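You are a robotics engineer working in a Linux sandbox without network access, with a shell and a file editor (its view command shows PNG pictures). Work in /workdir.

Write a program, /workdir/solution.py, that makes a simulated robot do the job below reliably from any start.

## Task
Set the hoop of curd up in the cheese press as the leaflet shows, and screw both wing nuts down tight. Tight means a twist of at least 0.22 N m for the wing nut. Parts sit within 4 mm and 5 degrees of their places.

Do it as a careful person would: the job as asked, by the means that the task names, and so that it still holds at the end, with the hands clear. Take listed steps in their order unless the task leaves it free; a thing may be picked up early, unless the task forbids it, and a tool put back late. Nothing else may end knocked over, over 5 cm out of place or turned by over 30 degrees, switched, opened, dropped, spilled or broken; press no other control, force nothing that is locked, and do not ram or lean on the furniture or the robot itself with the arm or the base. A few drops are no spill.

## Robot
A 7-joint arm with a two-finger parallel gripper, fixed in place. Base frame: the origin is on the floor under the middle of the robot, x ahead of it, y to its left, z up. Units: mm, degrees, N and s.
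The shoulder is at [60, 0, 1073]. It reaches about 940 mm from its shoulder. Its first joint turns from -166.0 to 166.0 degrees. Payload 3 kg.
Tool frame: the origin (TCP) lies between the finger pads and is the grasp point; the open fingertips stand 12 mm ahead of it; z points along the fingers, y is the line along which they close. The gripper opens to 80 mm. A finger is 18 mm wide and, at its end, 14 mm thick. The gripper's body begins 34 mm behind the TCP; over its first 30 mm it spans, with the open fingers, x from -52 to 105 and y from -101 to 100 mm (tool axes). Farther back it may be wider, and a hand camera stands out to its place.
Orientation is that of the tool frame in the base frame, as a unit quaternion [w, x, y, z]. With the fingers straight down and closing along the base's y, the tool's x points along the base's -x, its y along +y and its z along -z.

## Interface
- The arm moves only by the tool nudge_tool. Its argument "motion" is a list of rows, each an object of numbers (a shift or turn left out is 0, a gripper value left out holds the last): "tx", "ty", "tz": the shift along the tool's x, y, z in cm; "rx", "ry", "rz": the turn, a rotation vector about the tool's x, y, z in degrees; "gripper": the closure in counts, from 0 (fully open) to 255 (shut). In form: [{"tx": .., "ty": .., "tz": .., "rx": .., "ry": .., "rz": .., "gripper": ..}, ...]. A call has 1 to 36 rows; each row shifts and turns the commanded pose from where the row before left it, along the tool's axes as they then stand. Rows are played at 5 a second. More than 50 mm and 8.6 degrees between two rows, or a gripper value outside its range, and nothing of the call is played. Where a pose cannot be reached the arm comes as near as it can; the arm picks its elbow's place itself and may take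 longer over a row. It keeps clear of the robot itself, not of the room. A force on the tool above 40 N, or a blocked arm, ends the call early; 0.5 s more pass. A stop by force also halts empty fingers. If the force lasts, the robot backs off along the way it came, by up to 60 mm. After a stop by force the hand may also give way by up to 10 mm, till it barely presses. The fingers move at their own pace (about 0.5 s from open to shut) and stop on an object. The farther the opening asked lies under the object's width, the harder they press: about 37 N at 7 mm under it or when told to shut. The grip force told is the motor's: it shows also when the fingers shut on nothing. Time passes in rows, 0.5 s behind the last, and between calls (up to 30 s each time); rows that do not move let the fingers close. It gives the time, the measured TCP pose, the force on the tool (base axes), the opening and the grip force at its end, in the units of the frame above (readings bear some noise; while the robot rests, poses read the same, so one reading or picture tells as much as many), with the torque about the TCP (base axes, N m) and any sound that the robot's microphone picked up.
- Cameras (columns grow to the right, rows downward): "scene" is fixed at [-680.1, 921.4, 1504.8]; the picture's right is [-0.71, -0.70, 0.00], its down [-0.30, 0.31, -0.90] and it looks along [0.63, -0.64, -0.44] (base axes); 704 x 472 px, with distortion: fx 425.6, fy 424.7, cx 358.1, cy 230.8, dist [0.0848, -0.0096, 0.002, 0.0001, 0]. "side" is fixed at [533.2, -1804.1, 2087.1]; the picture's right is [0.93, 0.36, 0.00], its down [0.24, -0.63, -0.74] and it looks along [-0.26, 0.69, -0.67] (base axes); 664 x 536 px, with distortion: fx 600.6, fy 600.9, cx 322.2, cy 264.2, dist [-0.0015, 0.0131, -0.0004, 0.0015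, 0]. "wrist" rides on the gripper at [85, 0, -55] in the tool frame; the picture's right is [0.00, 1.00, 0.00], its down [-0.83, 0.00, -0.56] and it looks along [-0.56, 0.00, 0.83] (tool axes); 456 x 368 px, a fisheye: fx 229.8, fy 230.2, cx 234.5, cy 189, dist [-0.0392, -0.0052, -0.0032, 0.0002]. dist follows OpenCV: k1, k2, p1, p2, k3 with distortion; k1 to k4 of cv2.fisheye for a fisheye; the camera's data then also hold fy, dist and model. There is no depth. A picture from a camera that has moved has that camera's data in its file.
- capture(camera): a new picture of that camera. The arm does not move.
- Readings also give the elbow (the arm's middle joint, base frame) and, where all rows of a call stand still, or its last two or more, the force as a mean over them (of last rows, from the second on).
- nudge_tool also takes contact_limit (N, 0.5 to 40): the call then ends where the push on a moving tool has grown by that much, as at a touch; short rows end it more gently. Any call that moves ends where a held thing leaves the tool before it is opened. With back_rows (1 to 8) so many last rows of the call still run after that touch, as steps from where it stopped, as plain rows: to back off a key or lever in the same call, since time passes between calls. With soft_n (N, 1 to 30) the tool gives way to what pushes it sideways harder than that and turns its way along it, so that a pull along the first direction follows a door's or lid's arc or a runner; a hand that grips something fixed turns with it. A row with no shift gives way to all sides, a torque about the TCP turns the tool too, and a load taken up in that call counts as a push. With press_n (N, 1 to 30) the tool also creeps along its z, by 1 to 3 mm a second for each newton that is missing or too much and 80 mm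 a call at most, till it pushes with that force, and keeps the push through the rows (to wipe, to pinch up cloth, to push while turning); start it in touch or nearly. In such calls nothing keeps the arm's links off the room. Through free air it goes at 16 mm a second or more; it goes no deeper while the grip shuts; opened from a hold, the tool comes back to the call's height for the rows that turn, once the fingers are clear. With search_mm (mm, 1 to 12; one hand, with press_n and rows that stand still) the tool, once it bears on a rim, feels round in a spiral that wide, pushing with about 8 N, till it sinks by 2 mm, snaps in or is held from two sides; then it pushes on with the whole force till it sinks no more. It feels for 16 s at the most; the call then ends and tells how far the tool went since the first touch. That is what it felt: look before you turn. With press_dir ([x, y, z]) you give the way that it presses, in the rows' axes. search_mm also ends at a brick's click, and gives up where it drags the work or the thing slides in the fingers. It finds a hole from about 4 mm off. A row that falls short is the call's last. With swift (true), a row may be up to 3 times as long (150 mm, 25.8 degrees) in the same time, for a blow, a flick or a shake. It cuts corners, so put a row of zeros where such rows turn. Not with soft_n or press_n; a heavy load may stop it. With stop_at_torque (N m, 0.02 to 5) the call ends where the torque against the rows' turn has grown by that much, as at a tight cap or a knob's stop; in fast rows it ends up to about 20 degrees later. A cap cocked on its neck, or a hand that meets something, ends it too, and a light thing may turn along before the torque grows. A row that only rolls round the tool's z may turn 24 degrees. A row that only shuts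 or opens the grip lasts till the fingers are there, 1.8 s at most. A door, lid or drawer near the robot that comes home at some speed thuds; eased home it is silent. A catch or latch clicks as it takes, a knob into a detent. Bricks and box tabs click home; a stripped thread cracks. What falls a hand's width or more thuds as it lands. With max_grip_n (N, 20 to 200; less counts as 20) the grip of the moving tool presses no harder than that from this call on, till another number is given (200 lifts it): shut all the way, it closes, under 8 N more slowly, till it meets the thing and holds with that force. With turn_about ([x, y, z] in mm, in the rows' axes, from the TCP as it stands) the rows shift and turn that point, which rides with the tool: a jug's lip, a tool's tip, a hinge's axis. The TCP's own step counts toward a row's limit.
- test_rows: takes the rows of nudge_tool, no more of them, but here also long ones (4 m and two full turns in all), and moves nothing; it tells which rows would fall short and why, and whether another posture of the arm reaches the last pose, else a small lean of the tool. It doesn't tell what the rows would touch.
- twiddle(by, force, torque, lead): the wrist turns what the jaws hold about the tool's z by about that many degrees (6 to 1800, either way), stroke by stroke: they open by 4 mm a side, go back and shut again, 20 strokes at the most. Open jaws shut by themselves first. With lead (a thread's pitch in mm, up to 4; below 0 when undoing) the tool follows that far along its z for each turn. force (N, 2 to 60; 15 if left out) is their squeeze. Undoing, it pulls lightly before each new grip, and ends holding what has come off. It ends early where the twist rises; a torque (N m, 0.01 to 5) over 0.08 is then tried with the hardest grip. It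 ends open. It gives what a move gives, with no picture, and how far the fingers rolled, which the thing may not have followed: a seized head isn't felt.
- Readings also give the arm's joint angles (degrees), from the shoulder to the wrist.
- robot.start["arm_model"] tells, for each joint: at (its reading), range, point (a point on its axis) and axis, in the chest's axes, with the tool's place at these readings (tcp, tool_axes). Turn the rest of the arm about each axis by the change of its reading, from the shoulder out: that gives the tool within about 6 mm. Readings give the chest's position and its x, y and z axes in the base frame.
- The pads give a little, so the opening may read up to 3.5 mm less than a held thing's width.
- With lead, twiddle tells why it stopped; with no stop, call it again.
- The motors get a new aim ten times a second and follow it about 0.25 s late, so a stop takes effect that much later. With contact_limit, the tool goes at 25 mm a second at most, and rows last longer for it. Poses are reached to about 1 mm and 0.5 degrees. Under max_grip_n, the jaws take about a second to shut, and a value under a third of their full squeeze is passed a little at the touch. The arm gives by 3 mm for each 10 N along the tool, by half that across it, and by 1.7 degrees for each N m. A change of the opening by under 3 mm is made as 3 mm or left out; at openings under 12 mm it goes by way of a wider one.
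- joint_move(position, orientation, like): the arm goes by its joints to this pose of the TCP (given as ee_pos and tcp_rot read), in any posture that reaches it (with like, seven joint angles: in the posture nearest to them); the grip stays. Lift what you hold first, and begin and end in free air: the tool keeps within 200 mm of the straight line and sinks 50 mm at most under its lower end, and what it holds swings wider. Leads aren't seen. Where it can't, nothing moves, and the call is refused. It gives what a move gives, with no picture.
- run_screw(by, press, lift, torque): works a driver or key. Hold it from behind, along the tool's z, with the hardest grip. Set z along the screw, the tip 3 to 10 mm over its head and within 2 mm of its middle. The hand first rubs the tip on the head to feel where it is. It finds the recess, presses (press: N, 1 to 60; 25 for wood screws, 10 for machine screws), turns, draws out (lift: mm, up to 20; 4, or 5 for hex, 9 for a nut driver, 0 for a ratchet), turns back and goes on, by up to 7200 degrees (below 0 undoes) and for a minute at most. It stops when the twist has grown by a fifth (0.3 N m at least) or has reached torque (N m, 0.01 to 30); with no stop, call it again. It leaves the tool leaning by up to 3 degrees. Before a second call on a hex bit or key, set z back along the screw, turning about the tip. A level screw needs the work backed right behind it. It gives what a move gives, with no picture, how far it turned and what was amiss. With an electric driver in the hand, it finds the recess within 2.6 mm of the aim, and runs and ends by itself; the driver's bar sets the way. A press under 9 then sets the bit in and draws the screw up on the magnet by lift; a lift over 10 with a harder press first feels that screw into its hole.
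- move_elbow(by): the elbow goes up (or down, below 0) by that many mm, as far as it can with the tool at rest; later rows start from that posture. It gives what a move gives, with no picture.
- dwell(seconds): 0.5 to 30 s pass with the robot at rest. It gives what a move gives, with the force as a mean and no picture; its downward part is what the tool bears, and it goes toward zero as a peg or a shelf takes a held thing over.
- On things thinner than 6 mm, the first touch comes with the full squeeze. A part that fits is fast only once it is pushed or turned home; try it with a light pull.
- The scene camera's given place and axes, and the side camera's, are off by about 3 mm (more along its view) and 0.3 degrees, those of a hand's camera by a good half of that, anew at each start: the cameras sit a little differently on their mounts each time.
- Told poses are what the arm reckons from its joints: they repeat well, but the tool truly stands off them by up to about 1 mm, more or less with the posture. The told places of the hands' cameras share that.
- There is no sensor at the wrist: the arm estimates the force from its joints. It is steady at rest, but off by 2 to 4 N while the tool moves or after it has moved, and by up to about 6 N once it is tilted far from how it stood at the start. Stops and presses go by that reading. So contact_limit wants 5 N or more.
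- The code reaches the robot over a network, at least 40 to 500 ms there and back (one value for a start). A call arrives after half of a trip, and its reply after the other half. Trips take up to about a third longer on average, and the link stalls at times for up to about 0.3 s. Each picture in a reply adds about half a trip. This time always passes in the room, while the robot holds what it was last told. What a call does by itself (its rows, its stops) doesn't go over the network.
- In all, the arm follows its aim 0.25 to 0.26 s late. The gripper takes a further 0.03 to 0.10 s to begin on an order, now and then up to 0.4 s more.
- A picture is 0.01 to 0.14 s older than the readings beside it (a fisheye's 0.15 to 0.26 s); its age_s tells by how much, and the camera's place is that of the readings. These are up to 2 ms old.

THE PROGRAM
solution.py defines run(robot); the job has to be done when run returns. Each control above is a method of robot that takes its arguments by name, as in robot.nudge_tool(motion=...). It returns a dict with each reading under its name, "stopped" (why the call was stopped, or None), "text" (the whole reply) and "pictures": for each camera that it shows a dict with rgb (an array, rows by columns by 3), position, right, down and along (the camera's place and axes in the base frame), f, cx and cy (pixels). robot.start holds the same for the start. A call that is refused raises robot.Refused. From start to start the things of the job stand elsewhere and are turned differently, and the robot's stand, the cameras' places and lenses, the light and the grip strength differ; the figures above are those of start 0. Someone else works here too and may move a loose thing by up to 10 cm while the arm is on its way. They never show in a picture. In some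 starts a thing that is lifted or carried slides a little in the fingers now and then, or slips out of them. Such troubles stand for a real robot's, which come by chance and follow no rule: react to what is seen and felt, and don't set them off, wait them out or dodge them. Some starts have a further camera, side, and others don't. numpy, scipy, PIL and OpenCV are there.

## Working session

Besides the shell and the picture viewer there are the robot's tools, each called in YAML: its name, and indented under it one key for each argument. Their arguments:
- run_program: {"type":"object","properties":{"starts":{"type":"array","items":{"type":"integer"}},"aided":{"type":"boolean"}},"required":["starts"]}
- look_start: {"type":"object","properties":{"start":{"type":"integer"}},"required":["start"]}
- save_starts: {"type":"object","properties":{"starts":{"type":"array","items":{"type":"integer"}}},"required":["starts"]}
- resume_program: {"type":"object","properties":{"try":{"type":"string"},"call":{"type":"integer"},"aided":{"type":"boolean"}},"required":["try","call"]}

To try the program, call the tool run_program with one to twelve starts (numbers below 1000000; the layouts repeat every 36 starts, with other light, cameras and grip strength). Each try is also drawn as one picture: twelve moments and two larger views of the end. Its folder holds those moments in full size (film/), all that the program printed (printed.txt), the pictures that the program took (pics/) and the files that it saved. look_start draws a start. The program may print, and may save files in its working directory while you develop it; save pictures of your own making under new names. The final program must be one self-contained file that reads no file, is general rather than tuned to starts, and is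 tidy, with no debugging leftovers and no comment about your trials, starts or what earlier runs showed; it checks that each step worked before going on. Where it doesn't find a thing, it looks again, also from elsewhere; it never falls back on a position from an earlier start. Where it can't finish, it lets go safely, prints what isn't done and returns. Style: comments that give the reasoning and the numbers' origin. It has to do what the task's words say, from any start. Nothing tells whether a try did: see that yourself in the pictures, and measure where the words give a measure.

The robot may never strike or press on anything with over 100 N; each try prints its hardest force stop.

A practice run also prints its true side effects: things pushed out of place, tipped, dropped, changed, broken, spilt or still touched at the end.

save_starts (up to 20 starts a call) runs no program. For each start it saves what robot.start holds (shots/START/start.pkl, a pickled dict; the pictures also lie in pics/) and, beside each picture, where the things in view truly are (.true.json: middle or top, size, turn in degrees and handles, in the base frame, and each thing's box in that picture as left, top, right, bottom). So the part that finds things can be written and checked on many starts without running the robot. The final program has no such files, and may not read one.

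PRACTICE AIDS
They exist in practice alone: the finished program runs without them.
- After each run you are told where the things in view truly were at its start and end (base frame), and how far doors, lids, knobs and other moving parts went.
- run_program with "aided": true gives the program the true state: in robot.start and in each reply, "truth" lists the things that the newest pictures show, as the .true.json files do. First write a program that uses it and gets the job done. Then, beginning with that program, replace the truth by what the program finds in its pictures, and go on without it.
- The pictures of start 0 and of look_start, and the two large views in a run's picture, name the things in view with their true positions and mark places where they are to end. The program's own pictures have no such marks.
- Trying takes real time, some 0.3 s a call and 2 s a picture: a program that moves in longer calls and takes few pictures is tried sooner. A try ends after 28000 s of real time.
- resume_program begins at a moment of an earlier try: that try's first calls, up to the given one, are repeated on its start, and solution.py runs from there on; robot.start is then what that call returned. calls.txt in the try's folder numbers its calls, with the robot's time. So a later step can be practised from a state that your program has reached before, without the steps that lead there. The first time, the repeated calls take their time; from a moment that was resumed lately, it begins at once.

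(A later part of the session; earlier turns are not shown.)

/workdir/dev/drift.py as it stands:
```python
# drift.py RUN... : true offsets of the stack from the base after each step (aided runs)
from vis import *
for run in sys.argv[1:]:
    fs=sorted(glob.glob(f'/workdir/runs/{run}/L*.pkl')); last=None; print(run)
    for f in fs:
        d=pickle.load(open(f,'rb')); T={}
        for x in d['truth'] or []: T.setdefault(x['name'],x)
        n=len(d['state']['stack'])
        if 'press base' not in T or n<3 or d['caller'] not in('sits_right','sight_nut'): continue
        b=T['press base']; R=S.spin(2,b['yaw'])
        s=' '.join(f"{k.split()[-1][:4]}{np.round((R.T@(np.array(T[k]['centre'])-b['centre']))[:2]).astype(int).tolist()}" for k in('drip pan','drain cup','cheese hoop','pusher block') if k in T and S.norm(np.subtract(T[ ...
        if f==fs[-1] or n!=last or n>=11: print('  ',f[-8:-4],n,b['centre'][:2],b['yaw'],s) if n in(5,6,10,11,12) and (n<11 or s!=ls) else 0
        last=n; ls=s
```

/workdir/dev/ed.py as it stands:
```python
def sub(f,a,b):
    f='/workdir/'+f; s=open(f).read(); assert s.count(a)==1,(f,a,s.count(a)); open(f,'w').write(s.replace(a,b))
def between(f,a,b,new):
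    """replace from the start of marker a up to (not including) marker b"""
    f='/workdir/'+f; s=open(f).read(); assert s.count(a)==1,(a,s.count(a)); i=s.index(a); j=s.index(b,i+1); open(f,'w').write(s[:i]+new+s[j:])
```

View /workdir/view/a.png

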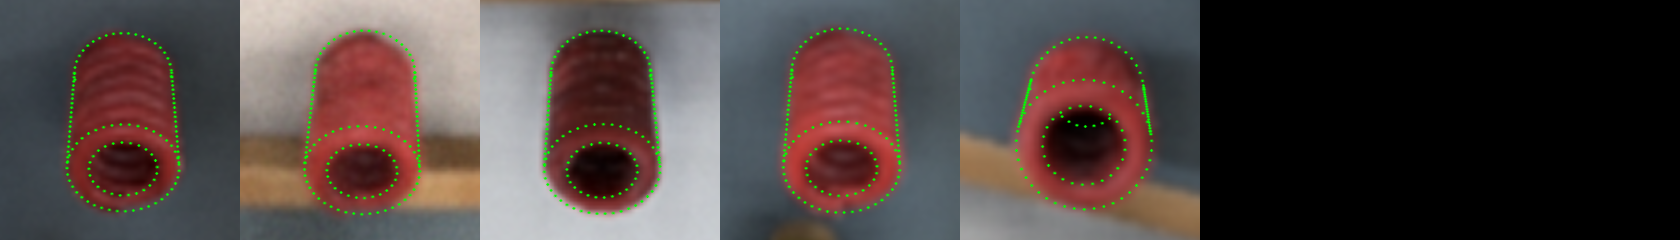

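```bash
cd /workdir; for r in 38 63 64 72; do echo == $r; tac runs/018_start$r/log.txt | sed '/done wing nut/q' | tac | grep "wind (360\|rest\|tighten\|grip_nut" | sed -e 's/^\[[^]]*\] //' -e 's/wind (360, 2.0) -> \([0-9No]*\)[^T]*T\[[^,]*,[^,]*, \([^]]*\)\].*gap \([^ ]*\).*/W\1:\2(\3)/' -e 's/rest T\[[^,]*,[^,]*, \([^]]*\)\]/\1/' -e 's/grip_nut.*gap \([^ ]*\).*/\nG\1/' -e 's/tighten \([0-9]*\).*/=\1/' | tr '\n' ' ' | sed 's/ G/\nG/g; s/  */ /g'; echo; done
```

```text
== 38

G19.0 
G19.2 W260:0.2(19.0) 0.2 0.25 0.18 0.19 0.19 0.15 0.12 0.1 WNo:0.17(18.6) W65:0.08(19.0) 0.09 0.19 0.41 0.54 =696 
G19.0 W198:0.0(18.6) 0.02 0.16 0.21 0.24 0.24 0.26 0.27 0.28 W26:0.39(19.2) 0.41 0.6 =235 
G19.2 W19:0.08(18.8) 0.09 0.27 0.31 0.28 0.24 0.24 0.31 0.25 W15:0.34(19.2) 0.34 0.55 =45 
== 63

G19.0 
G22.1 W236:0.16(22.1) 0.15 0.09 0.09 0.12 0.07 0.14 0.14 0.06 W204:0.03(22.1) 0.05 0.16 0.19 0.26 0.21 0.21 0.21 0.19 W67:0.36(22.3) 0.26 0.23 0.24 0.21 0.32 0.38 0.44 =523 
G19.0 W42:0.16(19.0) 0.17 0.28 0.27 0.16 0.19 0.14 0.1 0.18 W142:0.09(18.7) 0.1 0.18 0.3 0.34 0.4 0.39 0.41 0.44 =194 
G19.0 W10:0.08(19.0) 0.12 0.2 0.32 0.31 0.21 0.36 0.32 0.39 W71:0.28(18.7) 0.22 0.15 0.29 0.19 0.24 0.24 0.24 0.31 W26:0.35(19.0) 0.37 0.68 =123 
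G19.0 W2:0.05(19.0) 0.07 0.21 0.23 0.31 0.25 0.27 0.21 0.24 W32:0.16(19.2) 0.17 0.32 0.48 =44 
== 64

G19.2 
G19.2 W207:0.28(18.9) 0.25 0.21 0.2 0.17 0.16 0.15 0.08 0.07 W22:0.13(19.2) 0.14 0.42 =239 
G22.7 W20:0.07(22.4) 0.07 0.17 0.21 0.24 0.22 0.24 0.25 0.26 W28:0.08(22.4) 0.07 0.21 0.27 0.46 =59 
== 72

G19.2 
G19.0 WNo:0.09(19.0) W164:0.05(19.0) 0.05 0.39 0.5 =529 
G22.6 W47:0.07(18.7) 0.09 0.2 0.23 0.19 0.19 0.18 0.19 0.18 W212:0.06(19.0) 0.04 0.43 =270 
G19.0 W18:0.03(18.7) 0.08 0.22 0.35 0.4 0.33 0.37 0.38 0.34 W17:0.2(19.0) 0.18 0.45 =46 
```

```bash
cd /workdir; wc -l src/*.py; cat src/10_geometry.py src/20_parts.py
```

```text
   207 src/10_geometry.py
    92 src/20_parts.py
   173 src/30_arm.py
   185 src/40_room.py
   202 src/50_view.py
    94 src/55_fit.py
   173 src/58_find.py
   118 src/60_grips.py
   207 src/70_scene.py
   528 src/80_job.py
  1979 total
import copy
import functools
import itertools

import cv2
import numpy as np
from scipy.spatial import cKDTree
from scipy.spatial.transform import Rotation

X, Y, Z = np.eye(3)


# ---------------------------------------------------------------- geometry

def unit(v):
    v = np.asarray(v, float)
    return v / (np.linalg.norm(v, axis=-1, keepdims=True) + 1e-12)


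def norm(v):
    return float(np.linalg.norm(v))


def from_rotvec(v):
    return cv2.Rodrigues(np.radians(v))[0]


def rotvec(R):
    return np.degrees(cv2.Rodrigues(np.ascontiguousarray(R))[0].ravel())


def turn(axis, degrees):
    return from_rotvec(unit(axis) * degrees)


def spin(axis, degrees):
    """Rotations about x, y or z (0, 1, 2) for one angle or an array of them."""
    t = np.radians(degrees)
    R = np.zeros(np.shape(t) + (3, 3))
    i, j = (axis + 1) % 3, (axis + 2) % 3
    R[..., axis, axis], R[..., i, i], R[..., j, j], R[..., j, i], R[..., i, j] = 1, np.cos(t), np.cos(t), np.sin(t), -np.sin(t)
    return R


def twist(R):
    """How far a rotation turns about the vertical, apart from its tilt."""
    return float(np.degrees(np.arctan2(R[1, 0] - R[0, 1], R[0, 0] + R[1, 1])))


def angle(a, b):
    return float(np.degrees(np.arccos(np.clip(unit(a) @ unit(b), -1, 1))))


def swing(a, b):
    """The smallest rotation that takes direction a to direction b."""
    axis = np.cross(a, b)
    if norm(axis) < 1e-9:
        axis = np.cross(a, X if abs(unit(a)[0]) < 0.9 else Y)
    return turn(axis, angle(a, b))


def heading(v):
    return float(np.degrees(np.arctan2(v[1], v[0])))


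def level(v):
    return np.array([v[0], v[1], 0.0])


class Pose:
    """A place p and a rotation R; @ chains poses or maps points."""

    def __init__(self, p=(0, 0, 0), R=np.eye(3)):
        self.p, self.R = np.array(p, float), np.array(R, float)

    def __matmul__(self, other):
        if isinstance(other, Pose):
            return Pose(self.R @ other.p + self.p, self.R @ other.R)
        return np.asarray(other, float) @ self.R.T + self.p

    def __add__(self, shift):
        return Pose(self.p + shift, self.R)

    def inv(self):
        return Pose(-self.R.T @ self.p, self.R.T)

    def moved(self, d):
        """Shifted by d[:3] and turned about its own origin by the rotation vector d[3:]."""
        return Pose(self.p + d[:3], from_rotvec(d[3:]) @ self.R)

    def toward(self, other, share):
        return self.moved(share * self.gap_to(other))

    def gap_to(self, other):
        return np.r_[other.p - self.p, rotvec(other.R @ self.R.T)]

    @property
    def axis(self):
        return self.R[:, 2]


class Solid:
    """A flat outline that is either spun about z (as r, z pairs) or given a thickness along z."""

    CELL = 0.25     # mm per cell of the outline's raster

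    def __init__(self, outline, depth=None, at=Pose(), faint=()):
        self.outline, self.depth, self.at, self.faint = np.array(outline, float), depth, at, faint
        self.to_local = at.inv()
        ahead = np.roll(self.outline, -1, 0)
        area = np.sum(self.outline[:, 0] * ahead[:, 1] - self.outline[:, 1] * ahead[:, 0])
        self.normals = unit((ahead - self.outline)[:, ::-1] * [1, -1]) * np.sign(area)
        low, high = self.outline.min(0), self.outline.max(0)
        self.origin = low - 2 * self.CELL
        cells = (self.outline - self.origin) / self.CELL
        self.raster = np.zeros(np.ceil(cells.max(0)[::-1]).astype(int) + 3, np.uint8)
        cv2.fillPoly(self.raster, [np.round(cells * 8).astype(np.int32)], 1, shift=3)
        if depth is None:
            self.low, self.high = np.array([-high[0], -high[0], low[1]]), np.array([high[0], high[0], high[1]])
        else:
            self.low, self.high = np.r_[low, depth[0]], np.r_[high, depth[1]]

    def contains(self, q):
        """For points in the solid's own axes."""
        flat = (np.hypot(q[..., 0], q[..., 1]), q[..., 2]) if self.depth is None else (q[..., 0], q[..., 1])
        i, j = (np.clip((flat[k] - self.origin[k]) / self.CELL + 0.5, 0, self.raster.shape[1 - k] - 1).astype(int)
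                for k in (0, 1))
        return (self.raster[j, i] > 0) & (q[..., 2] >= self.low[2]) & (q[..., 2] <= self.high[2])

    def hides(self, eye, points):
        """Which points the solid hides from the eye: their rays are sampled where they cross its box."""
        eye, points = self.to_local @ eye, self.to_local @ points
        ray = eye - points + 1e-9
        a, b = (self.low - points) / ray, (self.high - points) / ray
        length = np.linalg.norm(ray, axis=1)
        first = np.maximum(np.minimum(a, b).max(1), 1.0 / length)    # a point doesn't hide itself
        last = np.minimum(np.maximum(a, b).min(1), 1)
        hidden = first < last
        if hidden.any():
            steps = int(np.clip(((last - first) * length)[hidden].max() / 0.8, 4, 120))
            t = first[hidden, None] + (last - first)[hidden, None] * np.linspace(0, 1, steps)
            hidden[hidden] = self.contains(points[hidden, None] + t[..., None] * ray[hidden, None]).any(1)
        return hidden

    def skin(self, step):
        """Points spread over the surface, and their outward normals."""
        found = []
        for a, b, n in zip(self.outline, np.roll(self.outline, -1, 0), self.normals):
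            for u, v in np.linspace(a, b, int(np.ceil(norm(b - a) / step)) + 1):
                if self.depth is not None:
                    z = np.linspace(*self.depth, int(np.ceil(np.ptp(self.depth) / step)) + 1)
                    found.append(np.c_[u + 0 * z, v + 0 * z, z, np.tile([n[0], n[1], 0], (len(z), 1))])
                elif max(a[0], b[0]) > 0:
                    t = np.linspace(0, 2 * np.pi, max(8, int(6.3 * u / step)), endpoint=False)
                    c, s = np.cos(t), np.sin(t)
                    found.append(np.c_[u * c, u * s, v + 0 * t, n[0] * c, n[0] * s, n[1] + 0 * t])
        if self.depth is not None:
            grid = np.mgrid[self.low[0]:self.high[0]:step, self.low[1]:self.high[1]:step].reshape(2, -1).T + step / 2
            for z, side in zip(self.depth, (-1, 1)):
                face = np.c_[grid, np.tile([z, 0, 0, side], (len(grid), 1))]
                found.append(face[self.contains(face[:, :3])])
        found = np.vstack(found)
        return self.at @ found[:, :3], found[:, 3:] @ self.at.R.T

    def edges(self, eye, step):
        """Points on the rims and outlines that may show from the eye, with their tangents.

        The third array holds the same points a hair off the surface, for the test of what is hidden."""
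        eye = self.to_local @ eye
        out, ahead, normals = self.outline, np.roll(self.outline, -1, 0), self.normals
        corners = unit(normals + np.roll(normals, 1, 0))
        found = []

        def line(a, b, off):
            count = max(1, int(norm(b - a) / step))
            points = a + (b - a) * ((np.arange(count) + 0.5) / count)[:, None]
            found.append((points, np.tile(unit(b - a), (count, 1)), points + 0.5 * off))

        for k, (a, b, n, c) in enumerate(zip(out, ahead, normals, corners)):
            if self.depth is None:
                if a[0] > 0 and k not in self.faint:
                    t = np.linspace(0, 2 * np.pi, max(12, int(6.3 * a[0] / step)), endpoint=False)
                    radial = np.c_[np.cos(t), np.sin(t), 0 * t]
                    points = a[0] * radial + a[1] * Z
                    found.append((points, np.cross(Z, radial), points + 0.5 * (c[0] * radial + c[1] * Z)))
                if n[0] > 0.5:
                    # The outline of a cone runs where its normal is square to the line of sight.
                    cosine = (a[0] - n[1] * (eye[2] - a[1]) / n[0]) / (np.hypot(eye[0], eye[1]) + 1e-9)
                    for side in (-1, 1) if abs(cosine) < 1 else ():
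                        t = np.arctan2(eye[1], eye[0]) + side * np.arccos(cosine)
                        radial = np.array([np.cos(t), np.sin(t), 0])
                        line(a[0] * radial + a[1] * Z, b[0] * radial + b[1] * Z, radial)
            else:
                for z, side in zip(self.depth, (-1, 1)):
                    line(np.r_[a, z], np.r_[b, z], unit(np.r_[n, side]))
                if n @ normals[k - 1] < 0.3:
                    line(np.r_[a, self.depth[0]], np.r_[a, self.depth[1]], np.r_[c, 0])
        points, tangents, lifted = (np.vstack(column) for column in zip(*found))
        return self.at @ points, tangents @ self.at.R.T, self.at @ lifted


def box(x, y, z):
    return Solid([(x[0], y[0]), (x[1], y[0]), (x[1], y[1]), (x[0], y[1])], depth=z)


def tube(outer, inner, low, high, x=0.0, y=0.0, faint=()):
    return Solid([(inner, low), (outer, low), (outer, high), (inner, high)], at=Pose((x, y, 0)), faint=faint)


# ---------------------------------------------------------------- the parts
# Sizes in mm, measured by fitting these shapes to close pictures. Each part's origin is the
# middle of its underside as it sits in the press.

class Kind:
    """What all parts of one name share. rests lists how it may lie: its tilt about x, the turn
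    about the vertical after which it looks the same again (0 for any), and its roll about its axis."""

    def __init__(self, name, colour, solids, step=4.0, rests=((0, 0, 0),)):
        self.name, self.colour, self.solids, self.rests = name, colour, solids, rests
        self.pieces, normals = zip(*(s.skin(step) for s in solids))
        self.skin, self.normals = np.vstack(self.pieces), np.vstack(normals)
        self.low, self.high = self.skin.min(0), self.skin.max(0)
        self.radius, self.height = self.high[0], self.high[2]
        self.middle = (self.low + self.high) * Z / 2
        self.reach = np.linalg.norm(self.skin - self.middle, axis=1).max()


class Thing:
    def __init__(self, kind, pose):
        self.kind, self.pose = kind, pose

    @property
    def middle(self):
        return self.pose @ self.kind.middle

    @property
    def tilt(self):
        return angle(self.pose.axis, Z)

    def hides(self, eye, points):
        ray = points - eye
        along = np.clip(ray @ (self.middle - eye) / (ray ** 2).sum(1), 0, 1)
        near = np.linalg.norm(eye + along[:, None] * ray - self.middle, axis=1) < self.kind.reach
        if near.any():
            local = self.pose.inv()
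            near[near] = np.any([s.hides(local @ eye, local @ points[near]) for s in self.kind.solids], 0)
        return near

    def overlaps(self, other):
        """Whether the two would be in each other, by more than a fit's error."""
        if norm(self.middle - other.middle) > self.kind.reach + other.kind.reach:
            return False
        points = (other.pose.inv() @ self.pose) @ self.kind.skin
        return np.any([s.contains(s.to_local @ points) for s in other.kind.solids], 0).mean() > 0.08


DECK = 24.5         # top of the press's wooden base
ROD_X = 82.0        # the rods stand this far from its middle
ROD_TOP = 220.0
THREAD_END = 181.0  # below this the rods are a little thicker
BOARD_THICK = 12.0
PEGS = [(150, -35), (205, -35), (150, 25), (205, 25)]   # in the board's axes; the collars come on two
WING = [(10, 1.6), (23.3, 15.3), (22.3, 20.8), (18.8, 23.3), (11.4, 20.1), (7, 12.5)]

BASE = Kind("press base", "dark wood",
            [box((-104.9, 104.9), (-61.8, 61.8), (0, 22.8))]
            + [tube(3.9, 0, DECK + 6, ROD_TOP, x, faint=(1,)) for x in (-ROD_X, ROD_X)]
            + [tube(2.4, 0, DECK, DECK + 10, x, y) for x in (-41.8, 41.8) for y in (-41.8, 41.8)],
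            step=5, rests=[(0, 180, 0)])
PAN = Kind("drip pan", "plain", [Solid([(0, 0), (53.7, 0), (57.3, 17), (54.4, 17), (50.9, 2.5), (0, 2.5)])], step=5)
CUP = Kind("drain cup", "blue", [Solid([(0, 0), (48.2, 0), (48.8, 28), (46, 28), (45.5, 3.2), (0, 3.2)])], step=5)
HOOP = Kind("hoop", "plain", [Solid([(0, 0), (44.5, 0), (44.5, 90), (42.4, 90), (42.4, 53.6), (0, 53.6)])], step=5)
FOLLOWER = Kind("follower", "light wood", [Solid([(0, 0), (40.6, 0), (40.6, 12.6), (12, 12.6), (12, 40), (0, 40)])])
BLOCK = Kind("pusher block", "dark wood", [Solid([(0, 16), (13, 16), (13, 0), (21.7, 0), (21.7, 36), (0, 36)])],
             rests=[(0, 0, 0), (90, 360, 0), (180, 0, 0)])
BAR = Kind("cross bar", "dark wood",
           [box((-99.9, 99.9), (-14.9, 14.9), (0, 17.7))] + [tube(4.9, 0, 17.6, 17.7, x) for x in (-ROD_X, ROD_X)],
           rests=[(0, 180, 0)])
HOLE = Kind("hole in the bar", "dark wood", [tube(14, 4.9, 0, 17.7, faint=(1, 2))])
ROD_END = Kind("rod's end", "plain", [Solid([(0, -1.2), (3.9, -1.2), (2.8, 0), (0, 0)])])
SPRING = Kind("spring", "red", [tube(8.7, 5.3, 0, 30)], step=3, rests=[(0, 0, 0), (90, 180, 0)])
COLLAR = Kind("collar", "brass", [tube(11.9, 4.8, 0, 8)], step=3, rests=[(0, 0, 0), (90, 180, 0)])
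NUT = Kind("wing nut", "plain",
           [tube(10, 4.4, 0, 12)]
           + [Solid(np.multiply(WING, [side, 1]), depth=(-2, 2), at=Pose(R=turn(X, 90))) for side in (-1, 1)],
           step=3, rests=[(0, 180, 0), (90, 360, -15), (90, 360, 15)])
BOARD = Kind("board", "mat", [box((-329.8, 329.8), (-149.7, 149.7), (-BOARD_THICK, 0)), box((-322.1, 322.1), (-141.9, 141.9), (-0.1, 0))],
             step=8)
PEG_SET = Kind("pegs", "light wood", [tube(4, 0, 0, 18, x, y) for x, y in PEGS])
# The leaflet leans back behind the board. This slab is larger than it and stands a little before it.
LEAFLET = Kind("leaflet", "plain", [Solid([(-295, 0), (208, 0), (208, 340), (-295, 340)], depth=(-1, 0),
                                          at=Pose((0, 163, -BOARD_THICK), turn(X, 54)))], step=12)

# A finger, from its pad's face outward, and a slightly larger shape for what it hides.
UPRIGHT = Pose(R=[[0, 0, 1], [1, 0, 0], [0, 1, 0]])
FINGER = Kind("finger", "plain", [Solid([(9.1, -4.8), (9.1, 9.6), (14.2, 9.6), (14.2, -4.8), (15.2, -4.9), (26.5, -22.2),
                                         (26.5, -35), (17.4, -35), (17.4, -22.2), (8.3, -4.9)], (-9.4, 9.4), UPRIGHT)])
FINGER_SHADE = Kind("finger", "plain", [Solid([(-0.3, -5), (-0.3, 12.5), (16, 12.5), (17, -3), (28, -20), (28, -35),
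                                               (12, -35), (12, -20), (8, -5)], (-10, 10), UPRIGHT)])
```

```bash
cd /workdir; cat src/80_job.py | head -420
```

```text
# ---------------------------------------------------------------- the job

TOUCH = 6           # N; the force reading is off by up to 4 N while the arm moves
PITCH = 1.25        # mm per turn of the rods' M8 thread
COLLAR_TOP = 210.0
FREE_RUN = 1980     # degrees; a nut meets its collar after 6.5 mm, or 1870 degrees, and binds 290 later
TIGHT = 0.42        # N m as read: the 0.22 asked, and the reading is off by up to 0.17


class Job:
    def __init__(self, robot):
        self.arm = Arm(robot)
        self.scene = Scene(robot, self.arm)
        self.held = self.grip = None    # the part in the hand, in the tool's axes, and how it is held
        self.spun = []                  # the nuts that have had their free run

    # ------------------------------------------------------------ choosing

    def seat(self, step):
        kind, x, z, entry, host = step
        pose = self.scene.base.pose @ Pose((x, 0, z))
        for thing in self.scene.stack:
            if thing.kind is host:
                off = level(thing.pose.p - pose.p)      # half a millimetre of the play goes toward the press's middle
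                pose += unit(off) * max(0, norm(off) - 0.5)
        return Seat(kind, pose, entry - z)

    def rests(self, thing, rest):
        """Seats on free spots of the mat, near the robot, for a part tilted so."""
        scene, kind, found = self.scene, thing.kind, []
        tree = scene.room(thing).tree
        for spot in scene.board.pose @ grid(steps(240, 40), [-124] * (kind is BAR) + [-100, -65], [0]):
            pose = scene.finder.lay(kind, scene.board.pose.R @ spin(0, rest), spot).pose
            free, roomy = tree.query(pose @ kind.skin[::3] + Z * 10)[0].min(), tree.query(spot + Z * 100)[0]   # for part and hand
            if free > 8:
                cost = norm(spot - self.arm.chain.shoulder) - 6 * min(free, 10 if kind is BAR else 45) - 9 * min(roomy, 120)
                found.append((cost, Seat(kind, pose, in_press=False)))
        return [seat for _, seat in sorted(found, key=lambda f: f[0])[:2]]

    def carry_plan(self, room, q, start, grip, held, seat, repose):
        """The tool's pose at the seat and the steps that lead to the hover over it, or None."""
        body, plans = Body(grip.width, held), []
        for tool in itertools.islice(seat.tools(room, grip, held.pose, start), 8):
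            plan = room.plan(q, start, [seat.hover(tool), tool, seat.away(tool)], body, repose)
            if plan:
                plans.append((plan[1][6], tool, plan[0]))
                # A nut has to be turned a good way before the first change of grip.
                if held.kind is not NUT or not seat.in_press or -130 < plan[1][6] < -60:
                    return plans[-1][1:]
        return min(plans, key=lambda p: abs(p[0] + 110))[1:] if plans else None

    def holds(self, thing, room, seats):
        """Yields (grip, opening, pose to look from, pose to grip at) for the ways to take a part, the best first."""
        rest, fitting = self.scene.room(thing), {}

        def appraise(grip):
            tool = thing.pose @ grip.tool
            for extra, gap, back in ((0, 17, -tool.axis), (1, 17, Z), (3, 9, -tool.axis), (4, 9, Z)):
                before, gap = tool + back * 55, grip.width + gap
                clear = room.clear([tool, before], Body(gap))
                if clear >= 0:
                    if grip.family not in fitting:
                        fitting[grip.family] = any(any(seat.tools(rest, grip, grip.held, tool)) for seat in seats)
                    postures = fitting[grip.family] and room.postures(tool)
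                    if postures and rest.clear([tool, self.lifted(thing, tool)], Body(grip.width)) >= 0:
                        return (extra + postures[0][0] + 1.2 * max(0, 3.5 - clear)
                                + 0.08 * max(0, room.chain.stretch(tool) - 680), (grip, gap, before, tool))
                    break
            return None

        candidates = []
        for grip in grips(thing.kind):
            R = thing.pose.R @ grip.tool.R
            if R[2, 2] < -0.4 and abs(R[2, 1]) < 0.36 and (grip.cost < SHIFT_ONLY or not seats[0].in_press) \
                    and room.chain.reaches(thing.pose @ grip.tool):
                candidates.append((grip.cost + 0.08 * angle(R[:, 2], -Z) + 0.025 * norm(rotvec(R @ self.arm.aim.R.T)), grip))
        return best_first(candidates, appraise)

    def choose(self, thing, seats):
        """A way to take the part that also lets the hand set it into one of the seats: (hold, seat, steps) or None."""
        room, rest = self.scene.room(), self.scene.room(thing)
        for count, hold in enumerate(itertools.islice(self.holds(thing, room, seats), 25)):
            grip, gap, before, tool = hold
            lifted = self.lifted(thing, tool)
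            plan = room.plan(self.arm.q, self.arm.aim, [before, tool, lifted], Body(min(gap, self.arm.gap)))
            for seat in seats if plan else ():
                if self.carry_plan(rest, plan[1], lifted, grip, Thing(thing.kind, grip.held), seat, count > 2):
                    return hold, seat, plan[0]
        return None

    def lifted(self, thing, tool):
        """40 mm up, which clears the pegs, or out of the press; at full stretch it draws in on the way."""
        height = (self.scene.base.pose.inv() @ thing.pose.p)[2]
        entry = next(step[3] for step in STEPS if step[0] is thing.kind) if height > 20 else 0
        return rise(self.arm.chain, tool, tool.p[2] + max(40, entry + 12 - height))[-1]

    def decide(self, things, step):
        """(part, hold, seat, steps): straight into the press if that can be done, else to a better place on the mat."""
        # Near the mat the hand can't tip a part by a full right angle, but a squat one rights itself from 20 degrees.
        for rest in (None, 0, 20, -20, 90):
            for thing in things:
                if rest and (thing.tilt < 45 or thing.kind is SPRING and rest != 90):
                    continue
                seats = [self.seat(step)] if rest is None else self.rests(thing, rest)
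                choice = seats and self.choose(thing, seats)
                if choice:
                    return (thing, *choice)
        raise Trouble(f"no way to grip the {step[0].name}")

    # ------------------------------------------------------------ taking and setting down

    def reach(self, step):
        """Bring the open hand before a part for this step, and look at it from there: (part, grip, pose to grip at, seat)."""
        arm, scene, seen = self.arm, self.scene, None
        for _ in range(6):
            things = [seen] if seen else sorted(scene.wanted(step[0]), key=lambda t: t.tilt > 45)
            if not things:
                raise Trouble(f"the {step[0].name} isn't in sight")
            thing, (grip, gap, before, tool), seat, plan = self.decide(things, step)
            if gap < arm.gap - 3:
                arm.jaws(gap)
            arm.travel(plan)
            if gap > arm.gap + 3:
                arm.jaws(gap)
            seen = scene.relocate(thing, scene.look())
            if seen:
                move = thing.pose.gap_to(seen.pose)
                shifted = seen.pose @ grip.tool
                before = shifted + (before.p - tool.p)
                if norm(move[:3]) < 12 and norm(move[3:]) < 12 and scene.room().clear([shifted, before], Body(gap)) > -1:
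                    arm.line(before.toward(shifted, 0.2))
                    return seen, grip, shifted, seat
        raise Trouble(f"the {step[0].name} isn't where it was seen")

    def pick(self, step):
        """Take a part for this step, and tell where it is to go."""
        arm = self.arm
        thing, grip, tool, seat = self.reach(step)
        gap = arm.gap
        self.approach(tool)
        arm.jaws(0)
        self.scene.loose.remove(thing)
        # The pads centre and square the part; along them it stays where it stood.
        miss = arm.tool.inv() @ tool
        self.held = Thing(thing.kind, Pose(miss.p * [1, 0, 1], spin(1, rotvec(miss.R)[1])) @ grip.held)
        self.grip = grip
        self.check_grip(gap)
        done = arm.line(self.lifted(thing, arm.aim), mm=10)
        self.check_grip(gap)
        if not done:
            raise Trouble(f"stopped while lifting: {arm.stopped}")
        return seat

    def approach(self, tool):
        """Go to a grip with open jaws, ready to stop at a touch."""
        arm, start = self.arm, self.arm.aim
        for _ in range(2):      # a stop in free air is the force reading's noise, so try once more
            if arm.line(tool, mm=5, contact_limit=TOUCH):
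                return arm.settle(tool, 0.8, 1.0)
            if norm(arm.tool.p - tool.p) < 3:       # a fingertip on the table
                return arm.line(arm.aim + Z * 0.8)
        arm.line(start)
        raise Trouble("the fingers met something on their way to a grip")

    def check_grip(self, gap=None):
        """The opening reads up to 3.5 mm under the width of what is held, and 0 on nothing."""
        if not max(self.grip.width - 4, 1.0) < self.arm.gap < self.grip.width + 3:
            name, self.held = self.held.kind.name, None
            self.arm.jaws(gap or self.grip.release)
            raise Trouble(f"the {name} isn't in the fingers")

    def look_at_held(self):
        """Take a picture, and from it how the part lies in the fingers now."""
        view = self.scene.look()
        thing, score = self.scene.sight_held(view, self.held)
        if score > LIKELY:
            self.held.pose = view.tool.inv() @ thing.pose
        view.hand.append(thing)
        return view

    def line_up(self, step, seat):
        """Carry the part to the hover over its seat and centre it by sight. Returns the tool's pose at the seat."""
        arm, scene, tool, aside = self.arm, self.scene, None, []
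        for _ in range(5):
            room = scene.room()
            if tool is None or room.clear([tool, seat.hover(tool)], Body(self.grip.width)) < -1.5:
                choice = self.carry_plan(room, arm.q, arm.aim, self.grip, self.held, seat, False) \
                    or self.carry_plan(room, arm.q, arm.aim, self.grip, self.held, seat, True)
                if not choice:
                    raise Trouble(f"no way to bring the {seat.kind.name} to its place")
                tool = choice[0]
                try:
                    arm.travel(choice[1])
                finally:
                    self.check_grip()
            else:
                arm.line(seat.hover(tool))
                self.check_grip()
            if seat.in_press and seat.kind is BAR and not aside:
                aside = self.look_aside()
            view = self.look_at_held()
            if seat.in_press:
                if not scene.sight_press(aside + [view]):
                    raise Trouble("the press isn't where it was")
                seat = self.seat(step)
            now = view.tool @ self.held.pose
            turns = (0, 180) if seat.kind is BAR else [twist(now.R @ seat.pose.R.T)]
            tool = min((seat.turned(a) @ self.held.pose.inv() for a in turns), key=lambda t: norm(view.tool.gap_to(t)[3:]))
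            off = view.tool.gap_to(seat.hover(tool))
            if norm(off[:3]) < 5 and norm(off[3:]) < 4 or not seat.in_press:
                return tool, seat
        raise Trouble(f"the {seat.kind.name} doesn't keep still in the fingers")

    def look_aside(self):
        """The held bar hides the far rod, so the press's turn is taken from a picture from beside the hover."""
        arm, scene, hover = self.arm, self.scene, self.arm.aim
        across = scene.base.pose.R[:, 1] * np.sign(scene.base.pose.R[:, 1] @ (arm.chain.shoulder - hover.p))
        aside, room = hover + 75 * across + 25 * Z, scene.room()
        if room.trace(arm.q, between(hover, aside)) is None or room.clear([hover, aside], Body(arm.gap, self.held)) < 0:
            return []
        arm.line(aside)
        self.check_grip()
        view = self.look_at_held()
        arm.line(hover)
        self.check_grip()
        return [view]

    def centre_bar(self, z, degrees):
        """Bring the held bar to a height, level, with its near hole on the rod and turned so against the press."""
        arm = self.arm
        arm.line(arm.aim + Z * (z - (arm.tool @ self.held.pose).p[2]), mm=3, contact_limit=TOUCH)
        for _ in range(5):
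            self.check_grip()
            view = self.look_at_held()
            bar = view.hand.pop().pose
            hole, off = self.scene.sight_rod(view, bar)
            yaw = (twist(self.scene.base.pose.R @ bar.R.T) + degrees + 90) % 180 - 90
            if norm(off) < 0.4 and abs(yaw) < 0.17 and angle(bar.axis, Z) < 0.8:
                break
            step = Pose(hole + off, spin(2, yaw) @ swing(bar.axis, Z)) @ Pose(-hole)
            arm.line(arm.aim.toward(step @ arm.aim + Z * (z - (step @ bar).p[2]), 0.75))

    def thread_bar(self):
        """Ease the bar over the rods' ends and the step where their thread ends. True if it passed both.

        Its holes have a millimetre of play. The far one can't be seen, so where the bar catches it is tried
        again, then 1.1 mm to either side. It is pushed only 4.5 mm on: more would cant it in the pads."""
        arm, found = self.arm, 0.0
        for z in self.scene.base.pose.p[2] + np.array([ROD_TOP, THREAD_END]):
            for found in found + np.array([0, 0, 0.4, -0.4]):
                self.centre_bar(z + 3, found)
                arm.line(arm.aim + Z * (z - 4.5 - (arm.tool @ self.held.pose).p[2]), mm=1.5, contact_limit=TOUCH)
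                self.check_grip()
                self.look_at_held()
                if (arm.tool @ self.held.pose @ [X * -ROD_X, X * ROD_X])[:, 2].max() < z - 2.2:
                    break
            else:
                return False
        return True

    def lower(self, tool, seat):
        """Lower the part into its seat. True if the hand may let go.

        Most parts are lowered till they bear. The bar would rock on the block and wedge on the rods if one
        end were pushed, so it and what goes on it are only brought to their height."""
        arm, kind = self.arm, seat.kind
        if seat.in_press:
            arm.line(tool + Z * (seat.depth + 4))
            if kind is not BAR:
                arm.settle(tool + Z * (seat.depth + 4), 0.3, 0.5)
            elif self.thread_bar():
                tool = arm.tool + Z * (seat.pose.p - arm.tool @ self.held.pose.p)[2]
            else:
                return False
        end = 0.5 if seat.in_press and kind in (BAR, SPRING, COLLAR) else -4
        searched, over, stalls = kind is BAR or not seat.in_press, np.inf, 0
        while stalls < 2:
            arm.line(arm.aim + Z * (tool.p[2] + end - arm.tool.p[2]), mm=3, contact_limit=TOUCH)
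            self.check_grip()
            before, over = over, arm.tool.p[2] - tool.p[2]
            if over < (min(3.0, 0.5 * seat.depth) if seat.in_press else 5):
                return True
            stalls += over > before - 3
            if over > seat.depth - 4.5 and not searched:
                searched = True
                arm.play([arm.aim] * 2, press_n=3, search_mm=4, press_dir=(arm.aim.R.T @ -Z).tolist())
        # What is well on its rod, but canted by the grip, slides home when it is let go.
        return seat.in_press and kind in (SPRING, COLLAR) and over < seat.depth - 8

    def lift(self, z):
        """Raise the hand gently, since what sticks on the rods would lift the press. True if it came up."""
        arm = self.arm
        return any(arm.line(arm.aim + Z * (z - arm.aim.p[2]), mm=5, contact_limit=TOUCH + 1) for _ in range(4))

    def set_down(self, step, seat):
        """Bring the held part to rest in a seat. The hand still holds it."""
        for _ in range(4):
            tool, seat = self.line_up(step, seat)
            if self.lower(tool, seat) or not self.lift(seat.hover(tool).p[2]):
                return seat
        raise Trouble(f"the {seat.kind.name} doesn't go into its place")

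    def let_go(self, seat):
        """Open the hand and draw it back. Returns the part where it was left."""
        arm = self.arm
        thing = Thing(seat.kind, arm.tool @ self.held.pose)
        R = thing.pose.R if thing.tilt > 45 else swing(thing.pose.axis, Z) @ thing.pose.R
        if seat.in_press:
            thing.pose = Pose(level(thing.pose.p) + Z * seat.pose.p[2], R)
        else:
            thing = self.scene.finder.lay(seat.kind, R, thing.middle)
        self.held = None
        arm.line(arm.aim + Z * 0.7)     # so that the pads don't drag on it
        arm.jaws(self.grip.release)
        arm.line(seat.away(arm.aim), mm=10)
        return thing

    def sits_right(self, step, thing, least=LIKELY):
        """Look at a part in the press, from elsewhere too if need be, and enter it there if it sits right."""
        scene, seen = self.scene, None
        x, y, _ = scene.board.pose.inv() @ thing.middle
        in_press = scene.base.pose.inv() @ thing.pose
        rides = thing.kind in (SPRING, COLLAR, NUT)     # till the nuts are down, the bar's ends may be 7 mm up or down
        scene.stack.append(thing)
        for yaw in (None, 50, -50):
            for view in [scene.look()] if yaw is None else scene.look_from([(x, y - 15, 300, yaw, OPEN)]):
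                scene.sight_press([view])
                score = scene.sight_seated(view, thing)
                off = thing.pose.p - scene.base.pose @ (step[1], 0, step[2])
                if score > least and norm(off[:2]) < 3.8 and abs(off[2]) < (9 if rides else 3.5) and thing.tilt < (15 if rides else 4.5):
                    return True
                seen = Thing(thing.kind, thing.pose) if score > SURE else seen
                thing.pose = scene.base.pose @ in_press
        scene.stack.remove(thing)
        scene.loose += [seen] if seen else []
        return False

    def put_in(self, step):
        """Bring a part into the press; one that can't go straight in is first set down on the mat."""
        for _ in range(4):
            seat = self.pick(step)
            try:
                seat = self.set_down(step, seat)
            except Trouble:
                if not self.held and seat.in_press:     # it slipped out, maybe right over its seat
                    self.free_hand()
                    if self.sits_right(step, Thing(seat.kind, seat.pose), SURE):
                        return
                raise
            if seat.in_press and seat.kind is NUT:
                self.start_thread()
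            thing = self.let_go(seat)
            if not seat.in_press:
                self.scene.loose.append(thing)
            elif self.sits_right(step, thing):
                return
            else:
                raise Trouble(f"the {thing.kind.name} doesn't sit right")
        raise Trouble(f"the {step[0].name} stays out of reach")

    # ------------------------------------------------------------ the nuts

    def start_thread(self):
        """Give the held nut half a turn about its own axis, so that it can't fall off the rod's end."""
        arm, room = self.arm, self.scene.room()
        centre = arm.aim @ self.held.pose.p
        stroke = [Pose(centre - Z * PITCH * a / 360, spin(2, -a)) @ Pose(-centre) @ arm.aim for a in np.arange(1, 23) * 180 / 22]
        while stroke and room.trace(arm.q, stroke, 15) is None:
            stroke.pop()
        arm.play(stroke, stop_at_torque=0.5)

    def sight_nut(self, nut):
        """Look at the nut under the hand. True if it is on its rod."""
        view = self.scene.look()
        self.scene.sight_press([view])
        return self.scene.sight_seated(view, nut) > LIKELY

    def grip_nut(self, nut):
        """Take a nut that stands on a rod by its hub, from above."""
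        arm, scene = self.arm, self.scene
        for looked in (False, True):
            rod = scene.base.pose @ (np.sign((scene.base.pose.inv() @ nut.pose.p)[0]) * ROD_X, 0, ROD_TOP)
            upright = Pose(level(rod) + Z * nut.pose.p[2], spin(2, heading(nut.pose.R[:, 0])))
            tools, room = [upright @ Pose(R=spin(2, a)) @ HUB_GRIP for a in (0, 180)], scene.room()
            plans = [(plan[1][6], tool, plan[0]) for tool in tools
                     for plan in [room.plan(arm.q, arm.aim, [tool + Z * 45, tool], Body(arm.gap), not looked)] if plan]
            if not plans:
                raise Trouble("no way to a nut on its rod")
            _, tool, plan = min(plans, key=lambda p: abs(p[0] - (arm.q[6] if looked else -100)))
            arm.travel(plan)
            if not looked:
                arm.jaws(36)
                self.sight_nut(nut)
        self.approach(tool)
        arm.settle(tool)
        arm.jaws(0)
        if not 15 < arm.gap < 30:
            scene.stack.remove(nut)
            raise Trouble("a nut isn't on its rod")

    def wind(self, degrees, step):
        """Turn the held nut, with a change of grip after each half turn. Tells how far, if the twist stopped it."""
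        arm, turned = self.arm, 0.0
        while turned < degrees - 1:
            if arm.q[6] > 45:   # the wrist's last joint ends at 119 degrees; at 58 mm the jaws pass the wings
                back = arm.roll(-180, 22.5)
                if not arm.play([58] + back + [back[-1], 0]) or not 15 < arm.gap < 30:
                    raise Trouble("the hand lost the nut")
            stroke, before = min(degrees - turned, 36 * step, 70 - arm.q[6]), arm.tool
            # The stop goes by the twist's growth within one call, so its level is checked too.
            if not arm.play(arm.roll(stroke, step, PITCH * stroke / 360), stop_at_torque=0.3) or arm.torque[2] > 0.27:
                return turned + (10 - twist(arm.tool.R @ before.R.T)) % 360 - 10
            turned += stroke
        return None

    def leave_nut(self, nut):
        arm = self.arm
        nut.pose = arm.tool @ HUB_GRIP.inv()
```

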